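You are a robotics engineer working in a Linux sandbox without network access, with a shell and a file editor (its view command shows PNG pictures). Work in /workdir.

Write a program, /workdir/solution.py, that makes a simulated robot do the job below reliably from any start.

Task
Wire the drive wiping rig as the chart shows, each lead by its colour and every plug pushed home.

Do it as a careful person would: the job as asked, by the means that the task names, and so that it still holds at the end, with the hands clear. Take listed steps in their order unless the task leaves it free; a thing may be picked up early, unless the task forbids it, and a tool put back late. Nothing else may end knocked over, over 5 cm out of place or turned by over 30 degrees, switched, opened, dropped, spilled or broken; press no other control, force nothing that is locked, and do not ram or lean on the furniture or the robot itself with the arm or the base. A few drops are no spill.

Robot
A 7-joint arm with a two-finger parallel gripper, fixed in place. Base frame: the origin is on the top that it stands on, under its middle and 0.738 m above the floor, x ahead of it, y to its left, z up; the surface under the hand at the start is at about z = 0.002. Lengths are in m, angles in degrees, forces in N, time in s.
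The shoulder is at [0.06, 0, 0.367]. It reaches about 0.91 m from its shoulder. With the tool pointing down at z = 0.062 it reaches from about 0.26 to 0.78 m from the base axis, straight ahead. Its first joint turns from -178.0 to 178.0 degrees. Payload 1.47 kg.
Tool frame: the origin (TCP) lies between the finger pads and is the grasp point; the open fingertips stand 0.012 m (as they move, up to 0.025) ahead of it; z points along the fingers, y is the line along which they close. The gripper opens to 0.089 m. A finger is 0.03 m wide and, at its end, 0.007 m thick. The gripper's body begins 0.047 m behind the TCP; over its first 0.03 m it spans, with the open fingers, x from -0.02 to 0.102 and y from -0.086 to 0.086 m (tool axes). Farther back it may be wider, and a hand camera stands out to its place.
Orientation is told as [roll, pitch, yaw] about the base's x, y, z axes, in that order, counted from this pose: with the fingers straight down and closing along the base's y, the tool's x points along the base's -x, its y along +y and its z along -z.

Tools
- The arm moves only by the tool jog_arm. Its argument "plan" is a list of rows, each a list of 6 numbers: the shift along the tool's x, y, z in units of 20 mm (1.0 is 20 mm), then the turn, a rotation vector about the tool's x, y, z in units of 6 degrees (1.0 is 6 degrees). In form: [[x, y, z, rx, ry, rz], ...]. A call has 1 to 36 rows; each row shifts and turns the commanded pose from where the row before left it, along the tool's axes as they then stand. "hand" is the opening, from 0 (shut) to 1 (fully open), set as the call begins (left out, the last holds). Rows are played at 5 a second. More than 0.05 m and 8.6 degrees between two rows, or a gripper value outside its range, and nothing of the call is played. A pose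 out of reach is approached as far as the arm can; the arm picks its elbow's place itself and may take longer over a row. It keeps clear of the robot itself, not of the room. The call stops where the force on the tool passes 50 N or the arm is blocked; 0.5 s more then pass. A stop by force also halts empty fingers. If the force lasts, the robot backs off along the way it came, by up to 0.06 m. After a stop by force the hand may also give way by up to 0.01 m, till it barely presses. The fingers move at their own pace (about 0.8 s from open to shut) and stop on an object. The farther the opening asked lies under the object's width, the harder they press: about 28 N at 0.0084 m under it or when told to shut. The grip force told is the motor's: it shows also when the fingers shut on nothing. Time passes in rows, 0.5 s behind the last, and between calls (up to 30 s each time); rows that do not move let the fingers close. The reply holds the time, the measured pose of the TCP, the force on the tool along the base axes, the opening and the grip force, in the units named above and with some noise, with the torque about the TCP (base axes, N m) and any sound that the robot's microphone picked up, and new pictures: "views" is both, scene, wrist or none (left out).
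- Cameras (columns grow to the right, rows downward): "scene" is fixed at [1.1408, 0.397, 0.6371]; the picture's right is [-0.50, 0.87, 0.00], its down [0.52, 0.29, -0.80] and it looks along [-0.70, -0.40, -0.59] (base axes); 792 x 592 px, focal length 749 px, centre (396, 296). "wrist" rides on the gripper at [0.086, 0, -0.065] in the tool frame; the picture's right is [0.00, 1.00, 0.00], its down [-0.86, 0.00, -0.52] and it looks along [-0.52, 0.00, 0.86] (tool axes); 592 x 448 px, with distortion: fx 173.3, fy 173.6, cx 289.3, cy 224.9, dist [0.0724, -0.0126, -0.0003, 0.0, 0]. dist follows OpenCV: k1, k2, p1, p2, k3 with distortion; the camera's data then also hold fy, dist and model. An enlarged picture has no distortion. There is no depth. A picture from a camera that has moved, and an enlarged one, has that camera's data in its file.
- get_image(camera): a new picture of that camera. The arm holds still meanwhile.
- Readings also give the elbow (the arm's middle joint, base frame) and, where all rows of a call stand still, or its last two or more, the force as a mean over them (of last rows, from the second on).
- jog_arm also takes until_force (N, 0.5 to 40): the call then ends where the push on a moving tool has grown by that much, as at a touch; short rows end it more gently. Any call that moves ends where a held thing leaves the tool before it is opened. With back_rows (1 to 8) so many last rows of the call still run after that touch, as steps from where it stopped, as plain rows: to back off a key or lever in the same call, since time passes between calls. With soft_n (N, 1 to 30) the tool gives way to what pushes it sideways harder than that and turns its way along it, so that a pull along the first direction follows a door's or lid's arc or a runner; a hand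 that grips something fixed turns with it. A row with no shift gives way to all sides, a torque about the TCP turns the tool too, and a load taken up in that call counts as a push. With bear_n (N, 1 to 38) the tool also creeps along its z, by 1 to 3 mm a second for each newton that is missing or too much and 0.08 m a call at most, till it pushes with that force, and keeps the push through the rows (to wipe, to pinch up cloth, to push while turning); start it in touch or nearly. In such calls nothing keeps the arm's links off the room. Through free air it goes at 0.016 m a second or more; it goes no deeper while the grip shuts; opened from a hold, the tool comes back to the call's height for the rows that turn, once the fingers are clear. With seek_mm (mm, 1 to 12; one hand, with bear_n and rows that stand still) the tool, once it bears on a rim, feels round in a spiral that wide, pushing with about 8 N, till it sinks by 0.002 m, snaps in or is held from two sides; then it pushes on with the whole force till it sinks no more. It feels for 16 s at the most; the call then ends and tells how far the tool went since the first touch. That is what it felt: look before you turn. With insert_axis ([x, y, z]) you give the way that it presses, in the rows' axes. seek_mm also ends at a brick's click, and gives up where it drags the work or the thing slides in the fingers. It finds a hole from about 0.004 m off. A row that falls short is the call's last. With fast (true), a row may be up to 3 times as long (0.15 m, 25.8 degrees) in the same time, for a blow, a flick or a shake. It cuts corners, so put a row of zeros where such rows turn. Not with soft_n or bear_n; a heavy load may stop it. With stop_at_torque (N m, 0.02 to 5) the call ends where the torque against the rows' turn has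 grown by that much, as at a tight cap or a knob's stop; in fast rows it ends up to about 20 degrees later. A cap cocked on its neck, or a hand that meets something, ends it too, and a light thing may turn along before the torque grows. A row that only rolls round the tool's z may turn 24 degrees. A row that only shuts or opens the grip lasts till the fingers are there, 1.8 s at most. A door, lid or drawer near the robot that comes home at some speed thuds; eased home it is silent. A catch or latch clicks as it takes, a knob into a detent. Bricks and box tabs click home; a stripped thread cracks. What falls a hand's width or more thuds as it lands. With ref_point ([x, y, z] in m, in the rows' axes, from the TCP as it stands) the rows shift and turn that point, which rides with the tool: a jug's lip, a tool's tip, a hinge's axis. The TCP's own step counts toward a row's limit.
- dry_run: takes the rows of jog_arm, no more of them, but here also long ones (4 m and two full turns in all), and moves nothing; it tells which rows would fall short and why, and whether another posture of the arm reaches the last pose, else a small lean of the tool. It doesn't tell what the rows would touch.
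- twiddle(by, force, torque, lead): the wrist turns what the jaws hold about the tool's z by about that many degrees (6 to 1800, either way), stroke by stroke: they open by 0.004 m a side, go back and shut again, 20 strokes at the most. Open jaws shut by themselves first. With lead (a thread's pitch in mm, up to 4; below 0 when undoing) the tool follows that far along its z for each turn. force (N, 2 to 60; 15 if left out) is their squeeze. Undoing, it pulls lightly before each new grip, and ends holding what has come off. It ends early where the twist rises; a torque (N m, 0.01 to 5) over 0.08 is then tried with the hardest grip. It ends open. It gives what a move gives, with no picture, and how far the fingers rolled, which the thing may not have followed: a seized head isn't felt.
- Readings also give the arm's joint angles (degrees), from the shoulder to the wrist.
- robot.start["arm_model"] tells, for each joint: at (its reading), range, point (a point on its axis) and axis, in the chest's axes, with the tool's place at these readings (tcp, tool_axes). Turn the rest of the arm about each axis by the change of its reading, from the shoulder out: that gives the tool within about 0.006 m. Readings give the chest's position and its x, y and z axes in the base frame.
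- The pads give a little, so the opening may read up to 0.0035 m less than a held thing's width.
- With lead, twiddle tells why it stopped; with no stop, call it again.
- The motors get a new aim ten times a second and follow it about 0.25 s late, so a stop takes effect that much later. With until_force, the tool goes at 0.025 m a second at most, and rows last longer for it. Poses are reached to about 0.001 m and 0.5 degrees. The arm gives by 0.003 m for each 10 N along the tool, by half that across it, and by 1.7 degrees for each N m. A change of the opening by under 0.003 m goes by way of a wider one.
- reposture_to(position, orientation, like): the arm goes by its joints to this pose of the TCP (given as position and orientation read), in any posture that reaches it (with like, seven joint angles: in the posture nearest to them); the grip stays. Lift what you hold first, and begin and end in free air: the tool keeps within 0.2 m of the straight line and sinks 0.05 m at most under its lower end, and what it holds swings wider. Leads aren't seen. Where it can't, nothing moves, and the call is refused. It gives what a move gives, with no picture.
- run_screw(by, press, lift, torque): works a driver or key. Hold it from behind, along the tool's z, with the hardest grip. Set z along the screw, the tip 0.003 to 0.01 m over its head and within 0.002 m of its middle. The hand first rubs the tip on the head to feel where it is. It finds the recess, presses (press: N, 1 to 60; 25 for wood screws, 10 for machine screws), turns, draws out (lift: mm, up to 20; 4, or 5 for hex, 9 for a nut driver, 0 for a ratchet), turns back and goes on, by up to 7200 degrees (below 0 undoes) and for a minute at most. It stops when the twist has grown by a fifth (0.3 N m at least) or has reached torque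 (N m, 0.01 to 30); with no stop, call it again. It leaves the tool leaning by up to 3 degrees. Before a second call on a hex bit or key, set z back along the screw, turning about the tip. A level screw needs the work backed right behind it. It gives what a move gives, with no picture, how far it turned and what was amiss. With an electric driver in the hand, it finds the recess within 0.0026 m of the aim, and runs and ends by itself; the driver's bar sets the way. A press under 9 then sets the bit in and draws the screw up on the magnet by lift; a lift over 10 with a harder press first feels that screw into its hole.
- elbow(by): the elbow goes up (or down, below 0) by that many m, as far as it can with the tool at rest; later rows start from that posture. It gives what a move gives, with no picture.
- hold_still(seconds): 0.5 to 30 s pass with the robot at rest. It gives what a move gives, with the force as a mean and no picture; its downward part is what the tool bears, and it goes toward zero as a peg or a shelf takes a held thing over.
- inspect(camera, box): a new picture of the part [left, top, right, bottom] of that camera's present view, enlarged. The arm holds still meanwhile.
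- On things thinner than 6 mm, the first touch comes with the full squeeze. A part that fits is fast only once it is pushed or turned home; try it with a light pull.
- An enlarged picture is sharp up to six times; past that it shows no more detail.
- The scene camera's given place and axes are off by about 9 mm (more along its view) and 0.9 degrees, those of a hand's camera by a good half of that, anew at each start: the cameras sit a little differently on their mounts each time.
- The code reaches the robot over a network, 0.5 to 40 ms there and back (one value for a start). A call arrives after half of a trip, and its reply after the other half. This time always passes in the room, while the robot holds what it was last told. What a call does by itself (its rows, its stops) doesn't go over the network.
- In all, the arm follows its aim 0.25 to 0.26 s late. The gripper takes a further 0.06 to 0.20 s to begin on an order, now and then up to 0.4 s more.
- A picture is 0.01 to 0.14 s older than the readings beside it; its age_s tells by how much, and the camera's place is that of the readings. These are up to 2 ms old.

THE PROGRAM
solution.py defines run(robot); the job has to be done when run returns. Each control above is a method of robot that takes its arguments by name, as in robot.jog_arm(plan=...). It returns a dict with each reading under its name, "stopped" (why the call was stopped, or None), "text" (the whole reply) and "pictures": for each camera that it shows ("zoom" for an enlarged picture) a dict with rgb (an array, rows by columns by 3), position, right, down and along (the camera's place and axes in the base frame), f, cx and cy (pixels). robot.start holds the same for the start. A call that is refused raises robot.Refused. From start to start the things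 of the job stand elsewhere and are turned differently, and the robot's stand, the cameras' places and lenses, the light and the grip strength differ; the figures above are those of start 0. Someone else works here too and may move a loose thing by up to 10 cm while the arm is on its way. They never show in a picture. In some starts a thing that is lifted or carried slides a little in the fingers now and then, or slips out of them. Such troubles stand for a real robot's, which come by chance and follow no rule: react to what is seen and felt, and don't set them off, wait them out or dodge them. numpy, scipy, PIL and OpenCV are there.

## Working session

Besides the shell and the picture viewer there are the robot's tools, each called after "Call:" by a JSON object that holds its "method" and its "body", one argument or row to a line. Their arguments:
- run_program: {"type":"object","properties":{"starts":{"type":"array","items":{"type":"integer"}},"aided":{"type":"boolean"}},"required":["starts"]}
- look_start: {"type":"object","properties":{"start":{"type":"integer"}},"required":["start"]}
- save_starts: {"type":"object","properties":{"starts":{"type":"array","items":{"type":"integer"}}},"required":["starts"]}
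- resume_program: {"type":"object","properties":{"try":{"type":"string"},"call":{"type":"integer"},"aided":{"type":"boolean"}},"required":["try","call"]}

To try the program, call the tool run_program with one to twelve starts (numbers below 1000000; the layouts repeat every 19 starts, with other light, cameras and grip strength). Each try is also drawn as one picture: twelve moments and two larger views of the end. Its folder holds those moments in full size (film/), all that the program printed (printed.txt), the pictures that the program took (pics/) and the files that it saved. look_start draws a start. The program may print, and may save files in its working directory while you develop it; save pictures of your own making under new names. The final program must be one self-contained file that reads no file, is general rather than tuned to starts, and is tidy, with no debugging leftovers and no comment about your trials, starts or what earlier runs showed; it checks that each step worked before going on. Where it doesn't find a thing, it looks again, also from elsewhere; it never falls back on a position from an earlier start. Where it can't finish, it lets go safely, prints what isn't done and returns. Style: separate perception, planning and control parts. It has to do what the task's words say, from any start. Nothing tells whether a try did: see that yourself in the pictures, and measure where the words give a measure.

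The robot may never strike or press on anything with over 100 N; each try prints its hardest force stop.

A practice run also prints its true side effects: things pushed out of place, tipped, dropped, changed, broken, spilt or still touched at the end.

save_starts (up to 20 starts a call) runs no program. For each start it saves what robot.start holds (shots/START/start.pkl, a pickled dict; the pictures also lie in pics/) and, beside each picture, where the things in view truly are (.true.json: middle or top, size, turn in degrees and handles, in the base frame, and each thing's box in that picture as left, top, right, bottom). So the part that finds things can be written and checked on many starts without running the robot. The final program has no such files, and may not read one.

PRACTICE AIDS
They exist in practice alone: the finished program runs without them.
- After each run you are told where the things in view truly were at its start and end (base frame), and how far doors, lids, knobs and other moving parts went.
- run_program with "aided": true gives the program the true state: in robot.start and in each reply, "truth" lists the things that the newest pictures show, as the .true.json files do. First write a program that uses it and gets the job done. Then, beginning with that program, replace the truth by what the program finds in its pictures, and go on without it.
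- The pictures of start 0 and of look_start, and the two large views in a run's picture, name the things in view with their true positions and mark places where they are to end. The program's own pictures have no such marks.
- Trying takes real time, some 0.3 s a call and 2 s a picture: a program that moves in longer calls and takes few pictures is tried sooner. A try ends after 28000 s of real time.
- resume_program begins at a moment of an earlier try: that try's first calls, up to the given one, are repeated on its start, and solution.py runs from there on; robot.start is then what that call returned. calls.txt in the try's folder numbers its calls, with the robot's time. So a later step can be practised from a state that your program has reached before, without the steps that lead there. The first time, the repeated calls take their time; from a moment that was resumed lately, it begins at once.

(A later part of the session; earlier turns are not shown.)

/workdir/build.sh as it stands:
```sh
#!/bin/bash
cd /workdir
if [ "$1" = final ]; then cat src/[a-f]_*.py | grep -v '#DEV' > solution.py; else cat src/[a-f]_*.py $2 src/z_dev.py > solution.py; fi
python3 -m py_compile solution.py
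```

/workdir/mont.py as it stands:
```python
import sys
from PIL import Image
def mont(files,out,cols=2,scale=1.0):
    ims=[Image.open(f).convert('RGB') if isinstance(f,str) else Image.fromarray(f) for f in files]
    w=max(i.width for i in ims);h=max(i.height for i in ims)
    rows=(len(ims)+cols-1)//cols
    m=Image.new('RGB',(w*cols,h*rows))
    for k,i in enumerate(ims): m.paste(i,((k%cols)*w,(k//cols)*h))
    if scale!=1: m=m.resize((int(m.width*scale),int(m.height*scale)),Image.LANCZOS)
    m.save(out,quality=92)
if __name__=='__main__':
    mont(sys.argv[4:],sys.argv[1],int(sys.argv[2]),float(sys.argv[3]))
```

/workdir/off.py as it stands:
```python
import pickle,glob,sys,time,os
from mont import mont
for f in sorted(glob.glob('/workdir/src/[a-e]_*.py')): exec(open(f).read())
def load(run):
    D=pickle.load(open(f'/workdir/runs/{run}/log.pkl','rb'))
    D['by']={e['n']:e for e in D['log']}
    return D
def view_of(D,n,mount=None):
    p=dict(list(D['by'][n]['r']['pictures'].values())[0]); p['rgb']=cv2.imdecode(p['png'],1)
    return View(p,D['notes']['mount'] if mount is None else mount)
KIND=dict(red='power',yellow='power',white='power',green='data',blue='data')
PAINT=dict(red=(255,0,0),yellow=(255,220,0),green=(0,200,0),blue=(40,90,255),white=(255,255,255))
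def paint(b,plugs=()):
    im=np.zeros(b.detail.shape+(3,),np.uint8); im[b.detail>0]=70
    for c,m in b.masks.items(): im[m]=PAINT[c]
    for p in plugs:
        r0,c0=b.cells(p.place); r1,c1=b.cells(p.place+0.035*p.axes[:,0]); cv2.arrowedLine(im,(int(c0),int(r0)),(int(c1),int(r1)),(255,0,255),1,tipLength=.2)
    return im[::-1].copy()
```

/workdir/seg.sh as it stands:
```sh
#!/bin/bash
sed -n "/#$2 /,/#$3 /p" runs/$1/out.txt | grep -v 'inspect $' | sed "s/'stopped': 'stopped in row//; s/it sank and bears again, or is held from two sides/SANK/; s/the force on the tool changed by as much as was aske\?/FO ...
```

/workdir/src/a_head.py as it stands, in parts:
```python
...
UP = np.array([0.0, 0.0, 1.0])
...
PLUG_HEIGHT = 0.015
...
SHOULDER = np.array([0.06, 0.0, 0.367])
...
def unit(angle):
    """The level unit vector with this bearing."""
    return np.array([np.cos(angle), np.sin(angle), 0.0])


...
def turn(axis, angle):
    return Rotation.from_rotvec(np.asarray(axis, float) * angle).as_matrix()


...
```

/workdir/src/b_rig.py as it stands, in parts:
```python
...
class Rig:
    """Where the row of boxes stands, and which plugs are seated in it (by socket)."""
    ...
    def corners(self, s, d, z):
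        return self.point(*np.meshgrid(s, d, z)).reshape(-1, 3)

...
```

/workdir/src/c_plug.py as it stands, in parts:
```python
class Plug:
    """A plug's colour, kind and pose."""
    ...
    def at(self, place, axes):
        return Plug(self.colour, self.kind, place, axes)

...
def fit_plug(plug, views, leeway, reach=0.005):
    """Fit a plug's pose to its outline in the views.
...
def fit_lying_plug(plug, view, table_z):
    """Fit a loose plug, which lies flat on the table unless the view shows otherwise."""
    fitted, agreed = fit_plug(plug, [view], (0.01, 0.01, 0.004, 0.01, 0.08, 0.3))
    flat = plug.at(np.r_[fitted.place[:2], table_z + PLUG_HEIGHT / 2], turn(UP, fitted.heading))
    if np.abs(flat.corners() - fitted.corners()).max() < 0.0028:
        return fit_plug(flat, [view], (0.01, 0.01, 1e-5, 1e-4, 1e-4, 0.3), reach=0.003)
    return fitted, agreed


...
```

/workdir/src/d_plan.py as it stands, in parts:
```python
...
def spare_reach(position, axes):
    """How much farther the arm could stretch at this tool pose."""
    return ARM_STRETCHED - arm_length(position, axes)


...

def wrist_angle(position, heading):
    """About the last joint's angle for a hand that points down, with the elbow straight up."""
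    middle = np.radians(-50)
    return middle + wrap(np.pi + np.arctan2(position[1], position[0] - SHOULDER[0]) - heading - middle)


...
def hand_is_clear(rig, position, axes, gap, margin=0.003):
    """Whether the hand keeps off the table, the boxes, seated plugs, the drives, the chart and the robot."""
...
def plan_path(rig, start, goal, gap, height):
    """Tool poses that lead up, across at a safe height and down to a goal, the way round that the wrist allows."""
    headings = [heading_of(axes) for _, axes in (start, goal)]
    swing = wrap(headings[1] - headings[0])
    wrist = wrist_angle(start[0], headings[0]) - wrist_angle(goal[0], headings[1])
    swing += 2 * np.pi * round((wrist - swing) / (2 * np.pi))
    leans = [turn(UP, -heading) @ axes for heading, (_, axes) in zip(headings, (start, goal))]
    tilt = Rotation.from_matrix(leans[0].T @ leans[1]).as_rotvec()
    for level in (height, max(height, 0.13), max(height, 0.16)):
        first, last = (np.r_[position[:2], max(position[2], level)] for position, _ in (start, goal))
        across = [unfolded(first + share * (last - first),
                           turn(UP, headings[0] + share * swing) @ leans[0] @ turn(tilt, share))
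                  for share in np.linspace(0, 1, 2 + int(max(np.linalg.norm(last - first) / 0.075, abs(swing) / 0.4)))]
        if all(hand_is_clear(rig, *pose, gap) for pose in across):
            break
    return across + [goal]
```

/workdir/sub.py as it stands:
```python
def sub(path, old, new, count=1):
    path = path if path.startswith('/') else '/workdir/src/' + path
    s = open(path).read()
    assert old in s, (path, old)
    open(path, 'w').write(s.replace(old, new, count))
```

```bash
cd /workdir && ./seg.sh 011_start33 147 171; echo ------; ./seg.sh 011_start33 230 258; echo; cat runs/011_start33/printed.txt; ls runs/011_start33
```

```text
 #147 travel/survey t235 p[387.4 20.6 238.5] o[0.0, -0.1, -89.9] F[0.4 0.2 0.2] g29.8 
 costs [('b', 6, (0.47)), ('g', 7, (0.67)), ('g', 8, (0.05)), ('y', 3, (-0.11))]
STEP yellow 3 [94. 28. 9.] phi 26.0
 #149 travel/pick_up t239 p[620.4 -81.7 102.1] o[-0.3, 0.0, -64.0] F[ 0.3 0.8 -0.6] g24.7 
sight yellow [621.9 -88.5 11.7] h-68 pitch-2.0 a1.00 | err [-0.9 0.1 1.5] h-68.0 tilt87
 #151 travel/come_down t241 p[621.6 -84.7 47.7] o[0.2, 0.1, -68.1] F[ 0.5 -0.1 1. ] g24.7 
sight yellow [622.5 -89.7 9.3] h-68 pitch-0.0 a1.00 | err [ 0.5 0.2 -0.7] h-68.0 tilt87
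 #153 settle/grasp t242 p[621.8 -86.4 45.9] o[0.2, 0.1, -68.0] F[-0.7 1.1 0.7] g24.7 
 #154 settle/grasp t243 p[621.1 -85.6 47.2] o[-0.3, -0.1, -68.0] F[-0.4 0.3 -0.5] g24.7 
 #155 grasp/pick_up t244 p[620. -86.4 28.8] o[-0.3, 0.0, -68.0] F[ 0. -0.6 -0.2] g24.7 
 #156 grasp/pick_up t246 p[620.3 -86.1 28.9] o[0.2, 0.1, -68.0] F[-0.1 -0. -0.1] g15.2 
grip True 15.2
 #157 travel/carry t248 p[620.1 -88.2 58. ] o[0.2, 0.2, -68.1] F[ 1. 1.2 -0.7] g15.2 { 2: FORCE'}
Setback: the hand was stopped on its way.
 #158 recover/wire_all t252 p[620.5 -9.6 57. ] o[0.2, 0.1, -68.0] F[-0.6 0.1 0. ] g15.2 
 #159 recover/wire_all t255 p[621.2 -9.8 31.7] o[0.2, 0.1, -68.0] F[ 0.8 -0.4 -0.5] g14.6 
 #160 let_go/recover t256 p[621.2 -9.8 31.7] o[0.2, 0.1, -68.0] F[-0.3 0.2 0. ] g20.2 
 #161 rise/let_go t257 p[621. -11.6 85.9] o[0.2, 0.1, -68.0] F[ 0.1 0.1 -0.6] g20.2 
 #162 travel/sight_seats t260 p[ 695.3 -113.8 116.4] o[-0.4, 0.0, -89.8] F[-0.3 0. -0.4] g88.2 
seat 7 proud 0.0 green [633.6 -96.8 37.8] h-90 pitch0.0 a0.00 | err [ -39.8 -186.4 27.8] h-54.0 tilt90
seat 8 proud -3.9 green [ 703.7 -100.6 37.8] h-90 pitch0.0 a0.38 | err [ -36.7 -116. 27.8] h-54.0 tilt90
seat 9 proud -0.2 yellow [746.9 -96.9 37.9] h-90 pitch1.0 a0.90 | err [-0.1 -0.1 0. ] h-89.0 tilt90
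 #164 travel/sight_seats t262 p[ 528.1 -112.2 116. ] o[0.0, -0.1, -89.7] F[-0.9 0. -0.3] g88.2 
seat 3 proud -0.0 yellow [459.6 -96.8 37.8] h-90 pitch0.0 a0.00 | err [ 80.8 -164.5 27.8] h-60.0 tilt88
seat 4 proud -0.2 red [497.4 -97. 38. ] h-89 pitch0.9 a0.93 | err [0. 0.5 0.1] h-90.0 tilt90
seat 5 proud -0.2 red [557.4 -97. 37.9] h-90 pitch0.3 a0.94 | err [ 0. 0.4 -0.1] h-90.0 tilt90
seat 6 proud 0.0 blue [595.6 -96.8 37.8] h-90 pitch0.0 a0.00 | err [121.3 160.5 27.8] h-58.0 tilt90
 #166 travel/sight_seats t264 p[ 359.4 -111.9 116.8] o[0.1, -0.1, -90.2] F[ 0.5 -0.4 0.2] g88.2 
seat 0 proud 0.1 white [307.1 -96.8 37.9] h-89 pitch0.5 a0.87 | err [-0.2 0.2 -0.1] h-90.0 tilt89
seat 1 proud 0.2 blue [350.9 -96.7 37.9] h-89 pitch0.1 a1.00 | err [ 0.2 -0.1 -0.1] h-90.0 tilt90
seat 2 proud 0.1 white [421. -96.7 37.8] h-90 pitch0.8 a0.89 | err [-0.3 -0. -0.1] h-90.0 tilt90
 #168 travel/survey t266 p[386.5 20.3 237.1] o[0.0, 0.0, -90.0] F[-0.7 0.2 -0.6] g29.7 
 #170 travel/survey t269 p[686.9 23.1 234.3] o[-0.1, 0.0, -90.0] F[ 0.2 -0.6 0.3] g29.7 
------
 #230 travel/survey t380 p[388.9 19.2 236.3] o[0.0, 0.2, -90.0] F[-0.5 -0.5 -1. ] g30.0 
 costs [('g', 7, (0.04)), ('g', 8, (0.2))]
STEP green 7 [196. 114. 9.] phi 54.0
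 #232 travel/pick_up t384 p[720.2 5.5 104.1] o[0.3, 0.2, -36.0] F[ 0.9 0.3 -0.4] g28.2 
sight green [722.9 1.9 9.3] h-36 pitch0.0 a0.94 | err [ 0.3 0.5 -0.7] h-36.0 tilt90
sweep [-0. 4. 0.]
 #234 travel/come_down t385 p[722.4 8.4 79.4] o[-0.1, 0.1, -36.1] F[ 0.7 -0.4 -0.4] g0.0 
 #235 come_down/pick_up t388 p[719.5 3.5 43.1] o[-0.1, 0.1, -36.1] F[-0.3 0.4 -0.4] g0.0 
 #236 come_down/pick_up t389 p[719.5 3.6 43. ] o[-0.1, 0.1, -36.1] F[-0.1 -0. -0. ] g22.8 
sight green [714.2 6.9 18.7] h-35 pitch-7.8 a0.53 | err [-9.7 -0.3 8.1] h-36.0 tilt90
 #238 settle/grasp t390 p[711.2 8.2 44.1] o[-0.1, 0.1, -35.1] F[-0.6 0. 0.3] g22.8 
 #239 settle/grasp t391 p[711.5 8.3 43.2] o[-0.1, 0.1, -35.1] F[-0.2 -0.8 0.3] g22.8 
 #240 settle/grasp t392 p[711.3 8.3 44.1] o[-0.1, 0.1, -35.1] F[ 0.2 -0.3 0.7] g22.8 
 #241 grasp/pick_up t394 p[709.9 9.6 31.5] o[0.2, -0.3, -35.1] F[0.7 1.2 0.2] g22.8 
 #242 grasp/pick_up t395 p[709.9 9.7 31.6] o[0.2, -0.3, -35.1] F[0.1 0.1 0.4] g17.8 
grip True 17.8
 #243 pick_up/wire t397 p[681.8 29.3 37.2] o[0.2, -0.3, -35.1] F[-0.1 -0.4 -0.6] g17.8 
 #244 travel/carry t400 p[634. -29.2 87.9] o[0.0, -8.3, -89.7] F[ 0.5 0.1 -0.3] g17.8 
 #245 travel/carry t402 p[631.7 -66.2 51.7] o[0.0, -8.4, -90.1] F[ 0.1 0.7 -0.3] g17.8 
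expected green [631.7 -73.1 39.7] h-90 pitch0.3 a0.00 | err [-11.4 -0.3 6.7] h-90.0 tilt98
held green [632.9 -76.2 36.5] h-90 pitch1.4 a0.79 | err [-8.3 0.9 3.7] h-90.0 tilt98
 #247 settle/insert t403 p[634.5 -70.8 49.5] o[0.0, -7.3, -89.8] F[-1.8 6.8 1.3] g17.8 
 #248 settle/insert t404 p[634.6 -70.8 49.3] o[0.0, -7.2, -89.8] F[-0.7 6.5 0.8] g17.8 
 #249 settle/insert t404 p[634.7 -70.8 49.2] o[0.0, -7.2, -89.8] F[-0. 5.9 -0. ] g17.8 
Setback: the hand did not get to its place.
 #250 recover/wire_all t407 p[635.3 -19.2 49. ] o[0.0, -7.7, -90.1] F[ 0.2 0.3 -0.1] g17.8 
 #251 recover/wire_all t410 p[636.4 -19.7 31.7] o[0.0, -7.6, -90.1] F[ 0.1 -0.2 1.1] g17.8 { 10: FORCE'}
 #252 let_go/recover t411 p[635.4 -20.3 31.5] o[0.0, -7.6, -90.1] F[ 0. -0.3 0.2] g22.8 
 #253 rise/let_go t412 p[635. -21.1 87.6] o[0.0, -7.6, -90.1] F[-0.2 1. 0.3] g22.8 
 #254 travel/survey t415 p[687.2 20.8 237.5] o[0.0, -0.2, -89.8] F[0.7 0.8 0.5] g30.2 
 #256 travel/survey t418 p[382.7 19.6 236. ] o[0.0, -0.2, -89.8] F[-1.2 -0.8 -0.5] g30.2 
 costs [('g', 7, (0.19)), ('g', 8, (0.2))]
STEP green 7 [109. 69. 9.] phi -2.0
 #258 travel/pick_up t421 p[636.6 -40.3 102.7] o[0.0, -0.1, -92.1] F[-0.9 0.8 0.4] g27.5 

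calls.txt
film
film.png
log.pkl
map_021.png
map_042.png
map_063.png
map_085.png
map_108.png
map_128.png
map_148.png
map_171.png
map_194.png
map_216.png
map_231.png
map_257.png
map_276.png
map_294.png
out.txt
pics
printed.txt
solution.py
```

```bash
cd /workdir && python3 pics.py 3 0.7 011_start33:233,237,246 && cat pics.py && cat sub.py
```

```text
from off import *
ims=[]
for a in sys.argv[3:]:
    r,ns=a.split(':'); D=load(r)
    ims+=[view_of(D,int(n),np.zeros(7)).rgb for n in ns.split(',')]
mont(ims,'v/m.jpg',int(sys.argv[1]),float(sys.argv[2]))
def sub(path, old, new, count=1):
    path = path if path.startswith('/') else '/workdir/src/' + path
    s = open(path).read()
    assert old in s, (path, old)
    open(path, 'w').write(s.replace(old, new, count))
```

View /workdir/v/m.jpg

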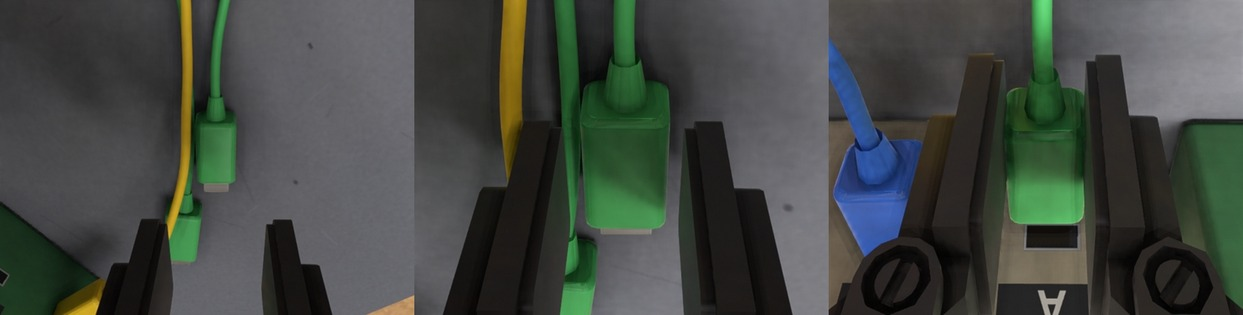

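```bash
cd /workdir && cat off.py stats.py line.py; ./seg.sh 011_start26 96 108; python3 pics.py 4 0.55 011_start26:99,103 011_start29:163,167 011_start27:140,144,153
```

```text
import pickle,glob,sys,time,os
from mont import mont
for f in sorted(glob.glob('/workdir/src/[a-e]_*.py')): exec(open(f).read())
def load(run):
    D=pickle.load(open(f'/workdir/runs/{run}/log.pkl','rb'))
    D['by']={e['n']:e for e in D['log']}
    return D
def view_of(D,n,mount=None):
    p=dict(list(D['by'][n]['r']['pictures'].values())[0]); p['rgb']=cv2.imdecode(p['png'],1)
    return View(p,D['notes']['mount'] if mount is None else mount)
KIND=dict(red='power',yellow='power',white='power',green='data',blue='data')
PAINT=dict(red=(255,0,0),yellow=(255,220,0),green=(0,200,0),blue=(40,90,255),white=(255,255,255))
def paint(b,plugs=()):
    im=np.zeros(b.detail.shape+(3,),np.uint8); im[b.detail>0]=70
    for c,m in b.masks.items(): im[m]=PAINT[c]
    for p in plugs:
        r0,c0=b.cells(p.place); r1,c1=b.cells(p.place+0.035*p.axes[:,0]); cv2.arrowedLine(im,(int(c0),int(r0)),(int(c1),int(r1)),(255,0,255),1,tipLength=.2)
    return im[::-1].copy()
import sys,re,glob,numpy as np
E={}
for r in sys.argv[1:]:
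  for d in sorted(glob.glob(f'/workdir/runs/{r}*')):
    n=0
    for l in open(d+'/out.txt'):
        m=re.match(r'  #(\d+)',l)
        if m: n=m.group(1)
        m=re.match(r'(sight|expected|held|seat) .* a([-\d.]+)(?: \| err \[(.*)\] h\S+ tilt(\d+))?',l)
        if m:
            e=np.array(m.group(3).split(),float) if m.group(3) else np.zeros(3); a=float(m.group(2)); k=m.group(1)
            pr=float(l.split()[3]) if k=='seat' else 0
            E.setdefault(k,[]).append([*e,a,pr])
            if np.abs(e).max()>2.2 or (k!='expected' and a<0.65) or abs(pr)>1.5: print(d.split('/')[-1],n,re.sub(r'\[[^]]*\] h','h',l.strip(),count=1))
for k,v in E.items():
    v=np.array(v); print(k,len(v),'med',np.median(v,0).round(2),'sd',v.std(0).round(2))
import sys,re,glob
for r in sys.argv[1:]:
  for d in sorted(glob.glob(f'/workdir/runs/{r}*'),key=lambda d:int(d.split('start')[1])):
    out=[]; n=0
    for l in open(d+'/out.txt'):
        l=l.rstrip()
        m=re.match(r'  #(\d+)',l)
        if m:
            n=m.group(1)
            if 'pop' in l: out.append(f'POP#{n}')
            if 'take_posture' in l and int(n)>4: out.append('repost')
            if "'stopped'" in l and not re.search('it sank|force on the tool changed',l): out.append(f'[#{n} '+l.split("'stopped': 'stopped in row")[-1][3:60]+']')
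            if 'out of reach' in l: out.append(f'[#{n} OOR]')
            if 'thud' in l: out.append(f'THUD#{n}')
        elif l.startswith('STEP'): w=l.split(); out.append(f'| {w[1][0]}{w[2]}#{n}')
        elif l.startswith('sweep'): out.append('sweep')
        elif l.startswith('tow'): out.append('tow')
        elif l.startswith('grip False'): out.append('makeshift'+l[10:])
        elif re.match(r'Setback|NO SNAP|UNFIT|The |Not done|All ten|REFUSED|Trace|real|\w+Error',l): out.append('{'+l[:90]+'}')
    print(d.split('/')[-1],' '.join(out))
 #96 travel/survey t162 p[ 498.3 -469.3 233.7] o[0.0, 0.0, -134.8] F[ 0.2 -0.1 -0.1] g29.7 
 costs [('b', 1, (0.1)), ('b', 6, (0.09)), ('g', 8, (0.16)), ('w', 2, (-0.17)), ('y', 3, (0.36)), ('y', 9, (0.36))]
STEP white 2 [-222. 139. 9.] phi -34.0
 #98 travel/pick_up t167 p[ 238.1 -194.2 106.6] o[-0.1, 0.4, -169.1] F[ 0.8 -0.7 -0.4] g24.3 
sight white [ 235.8 -197.1 9.2] h-170 pitch0.0 a1.00 | err [ 0.1 -0.1 -0.8] h190.0 tilt90
sweep [-0. 14. 0.]
 #100 travel/come_down t168 p[ 242.5 -209.9 78.8] o[0.0, -0.2, -170.4] F[-0.2 1. -0.3] g0.0 
 #101 come_down/pick_up t171 p[ 240.6 -198.3 41.5] o[0.1, -0.2, -170.4] F[0. 0.3 0.2] g0.0 
 #102 come_down/pick_up t173 p[ 240.6 -198.4 41.5] o[0.1, -0.2, -170.4] F[ 0. -0. -0.1] g24.8 
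sight white [ 224.9 -190.3 9.2] h179 pitch0.0 a0.19 | err [ 0.7 -44.8 -0.8] h207.0 tilt90
Setback: the white plug has moved.
 #104 rise/recover t174 p[ 240.8 -198.3 88.8] o[0.1, -0.1, -170.4] F[0.7 0.2 0.5] g24.8 
 #105 travel/survey t176 p[ 287.3 -259.8 237.7] o[0.1, -0.2, -135.1] F[ 0.4 0.2 -0.4] g29.9 
 #107 travel/survey t178 p[ 499.3 -467.6 236.6] o[0.0, -0.2, -135.1] F[-0.1 0.7 -0.3] g29.9 
```

View /workdir/v/m.jpg

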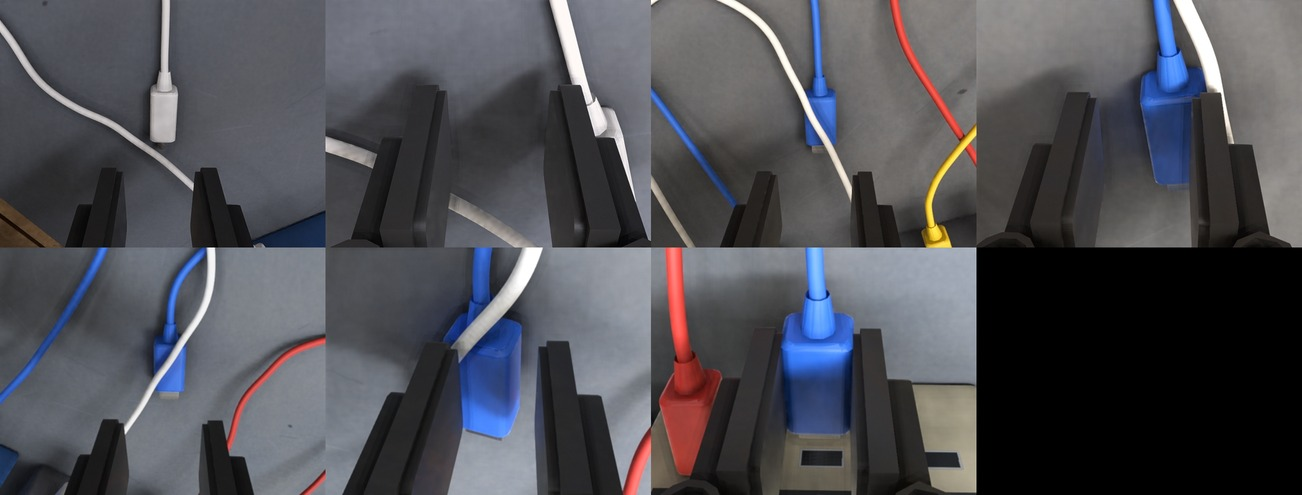

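```bash
cd /workdir && cat > t10.py <<'EOF'
from off import *
import re
def fit2(plug, view, table_z):
    free, agreed = fit_plug(plug, [view], (0.01, 0.01, 0.004, 0.01, 0.08, 0.3))
    start = free if agreed > 0.8 else plug
    flat = plug.at(np.r_[start.place[:2], table_z + PLUG_HEIGHT / 2], turn(UP, start.heading))
    if np.abs(flat.corners() - start.corners()).max() < 0.0028:
        return fit_plug(flat, [view], (0.01, 0.01, 1e-5, 1e-4, 1e-4, 0.3), reach=0.003 if start is free else 0.004)
    return free, agreed
R=[]
for d in sorted(glob.glob('runs/01[01]_*')):
    D=load(d.split('/')[-1]); rig=Rig(*D['notes']['rig']); prior=None; n=0
    for l in open(d+'/out.txt'):
        m=re.match(r'  #(\d+) (\S+)',l)
        if m: n=int(m.group(1)); who=m.group(2)
        m=re.match(r'sight (\w+) \[(.*?)\] h(\S+) pitch(\S+) a(\S+)',l)
        if not m: continue
        c=m.group(1); p=Plug(c,KIND[c],np.array(m.group(2).split(),float)/1000,turn(UP,np.radians(float(m.group(3))))@turn([0,1,0],-np.radians(float(m.group(4)))))
        if who.startswith('sight_plug'): prior=p; continue
        v=view_of(D,n); T=[t for t in D['by'][n]['r']['truth'] if t['name']==c+' lead plug']
        if not T: continue
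        row=[]
        for f in (fit_lying_plug,fit2):
            q,a=f(prior,v,rig.table_z); cc=q.place+q.axes[:,0]*(0.005 if q.kind=='power' else 0.0045)
            t=min(T,key=lambda t:np.linalg.norm(t['centre']-cc)); row.append([*((cc-t['centre'])@turn(UP,q.heading)*1000),a])
        row=np.array(row); R.append(row)
        if np.abs(row[0]-row[1]).max()>0.3 or np.abs(row[:,:3]).max()>2: print(d[5:],n,c,row.round(2).tolist(),t['tilt'])
print(len(R))
EOF
python3 t10.py
```

```text
Traceback (most recent call last):
  File "/workdir/t10.py", line 12, in <module>
    D=load(d.split('/')[-1]); rig=Rig(*D['notes']['rig']); prior=None; n=0
                                       ~~~~~~~~~~^^^^^^^
KeyError: 'rig'
```

```bash
cd /workdir && sed -i "s/    D=load(d.split('\/')\[-1\]); rig=/    D=load(d.split('\/')[-1])\n    if 'rig' not in D['notes']: continue\n    rig=/" t10.py && python3 t10.py
```

```text
010_start4 182 green [[-2.07, 0.18, -1.08, 1.0], [-2.07, 0.18, -1.08, 1.0]] 90
010_start4 202 green [[-2.32, 0.13, -1.08, 1.0], [-2.32, 0.13, -1.08, 1.0]] 90
010_start5 102 blue [[-2.54, -1.04, -0.16, 1.0], [-2.54, -1.04, -0.16, 1.0]] 90
010_start5 124 yellow [[-2.41, -1.18, -0.16, 1.0], [-2.41, -1.18, -0.16, 1.0]] 90
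010_start5 144 yellow [[-2.18, -0.7, -0.16, 1.0], [-2.18, -0.7, -0.16, 1.0]] 90
010_start5 185 green [[-3.11, -0.78, -0.16, 1.0], [-3.11, -0.78, -0.16, 1.0]] 90
010_start5 208 green [[-2.18, -0.34, -0.16, 0.74], [-2.19, -0.34, -0.16, 0.74]] 90
011_start26 62 green [[1.32, -2.2, -0.78, 1.0], [1.32, -2.2, -0.78, 1.0]] 89
011_start26 103 white [[-8.8, -45.63, -0.78, 0.13], [-17.14, -34.58, -0.78, 0.0]] 90
011_start26 114 green [[0.13, -2.36, -0.78, 1.0], [0.13, -2.36, -0.78, 1.0]] 90
011_start26 132 white [[1.24, -2.07, -0.78, 1.0], [1.24, -2.07, -0.78, 1.0]] 90
011_start26 176 blue [[0.72, -2.03, -0.78, 1.0], [0.72, -2.03, -0.78, 1.0]] 90
011_start26 198 yellow [[2.16, -1.0, -0.78, 0.93], [2.16, -1.0, -0.78, 0.93]] 90
011_start26 216 yellow [[0.58, -2.16, -0.77, 1.0], [0.58, -2.16, -0.77, 1.0]] 90
011_start27 144 blue [[9.07, 2.06, -7.56, 0.55], [2.16, 1.72, -2.25, 0.41]] 90
011_start27 240 green [[-1.03, -1.99, -3.66, 0.97], [-1.03, -1.99, -3.66, 0.97]] 93
011_start28 79 white [[-0.01, 2.11, -0.37, 0.96], [-0.01, 2.11, -0.37, 0.96]] 90
011_start28 97 white [[0.86, 2.08, -0.37, 1.0], [0.86, 2.08, -0.37, 1.0]] 90
011_start28 173 green [[0.71, 2.04, -0.37, 0.84], [0.71, 2.04, -0.37, 0.84]] 90
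011_start29 167 blue [[0.28, -4.63, 0.0, 0.34], [0.27, -4.64, 0.0, 0.34]] 90
011_start31 84 green [[-1.34, 1.05, -2.45, 0.97], [-1.34, 1.05, -2.45, 0.97]] 90
011_start32 172 blue [[-2.27, -0.61, 0.75, 1.0], [-2.27, -0.61, 0.75, 1.0]] 90
011_start33 237 green [[-7.22, -0.93, 5.93, 0.63], [-0.01, -0.38, -0.69, 0.99]] 90
011_start35 64 yellow [[-2.14, 0.13, -0.96, 1.0], [-2.14, 0.13, -0.96, 1.0]] 90
011_start35 193 white [[-2.47, -0.45, -0.96, 0.96], [-2.47, -0.45, -0.96, 0.96]] 90
011_start35 230 white [[-2.52, -0.45, -0.96, 0.96], [-2.52, -0.45, -0.96, 0.96]] 90
011_start36 195 green [[2.11, 1.98, -0.48, 0.71], [2.11, 1.98, -0.48, 0.71]] 90
011_start37 34 yellow [[2.41, -0.41, -0.32, 1.0], [2.41, -0.41, -0.32, 1.0]] 90
011_start37 70 red [[2.17, -1.0, -0.32, 1.0], [2.17, -1.0, -0.32, 1.0]] 90
011_start37 112 green [[2.15, -0.31, -0.32, 1.0], [2.15, -0.31, -0.32, 1.0]] 90
011_start37 132 green [[2.98, -0.23, -0.32, 0.97], [2.98, -0.23, -0.32, 0.97]] 90
207
```

```bash
cd /workdir && cat > ed.py <<'EOF'
from sub import sub
sub('c_plug.py', '''    """Fit a loose plug, which lies flat on the table unless the view shows otherwise."""
    fitted, agreed = fit_plug(plug, [view], (0.01, 0.01, 0.004, 0.01, 0.08, 0.3))
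    flat = plug.at(np.r_[fitted.place[:2], table_z + PLUG_HEIGHT / 2], turn(UP, fitted.heading))
    if np.abs(flat.corners() - fitted.corners()).max() < 0.0028:
        return fit_plug(flat, [view], (0.01, 0.01, 1e-5, 1e-4, 1e-4, 0.3), reach=0.003)
    return fitted, agreed
''', '''    """Fit a loose plug, which lies flat on the table unless the view clearly shows otherwise."""
    free, agreed = fit_plug(plug, [view], (0.01, 0.01, 0.004, 0.01, 0.08, 0.3))
    likely = free if agreed > 0.8 else plug
    flat = plug.at(np.r_[likely.place[:2], table_z + PLUG_HEIGHT / 2], turn(UP, likely.heading))
    if np.abs(flat.corners() - likely.corners()).max() < 0.0028:
        flat, flat_agreed = fit_plug(flat, [view], (0.01, 0.01, 1e-5, 1e-4, 1e-4, 0.3), reach=0.0035)
        if flat_agreed > agreed - 0.15:
            return flat, flat_agreed
    return free, agreed
''')
sub('d_plan.py', '''def wrist_angle(position, heading):''', '''def drawn_in(position, axes):
    """This tool pose, moved in towards the robot if the arm would be nearly stretched there."""
    inward = -unit(np.arctan2(position[1], position[0] - SHOULDER[0]))
    while spare_reach(position, axes) < 0.03:
        position = position + 0.002 * inward
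    return position, axes


def wrist_angle(position, heading):''')
sub('d_plan.py', '''        if all(hand_is_clear(rig, *pose, gap) for pose in across):''', '''        across[1:-1] = [drawn_in(*pose) for pose in across[1:-1]]
        if all(hand_is_clear(rig, *pose, gap) for pose in across):''')
EOF
python3 ed.py && ./build.sh
```

```text
(no output)
```

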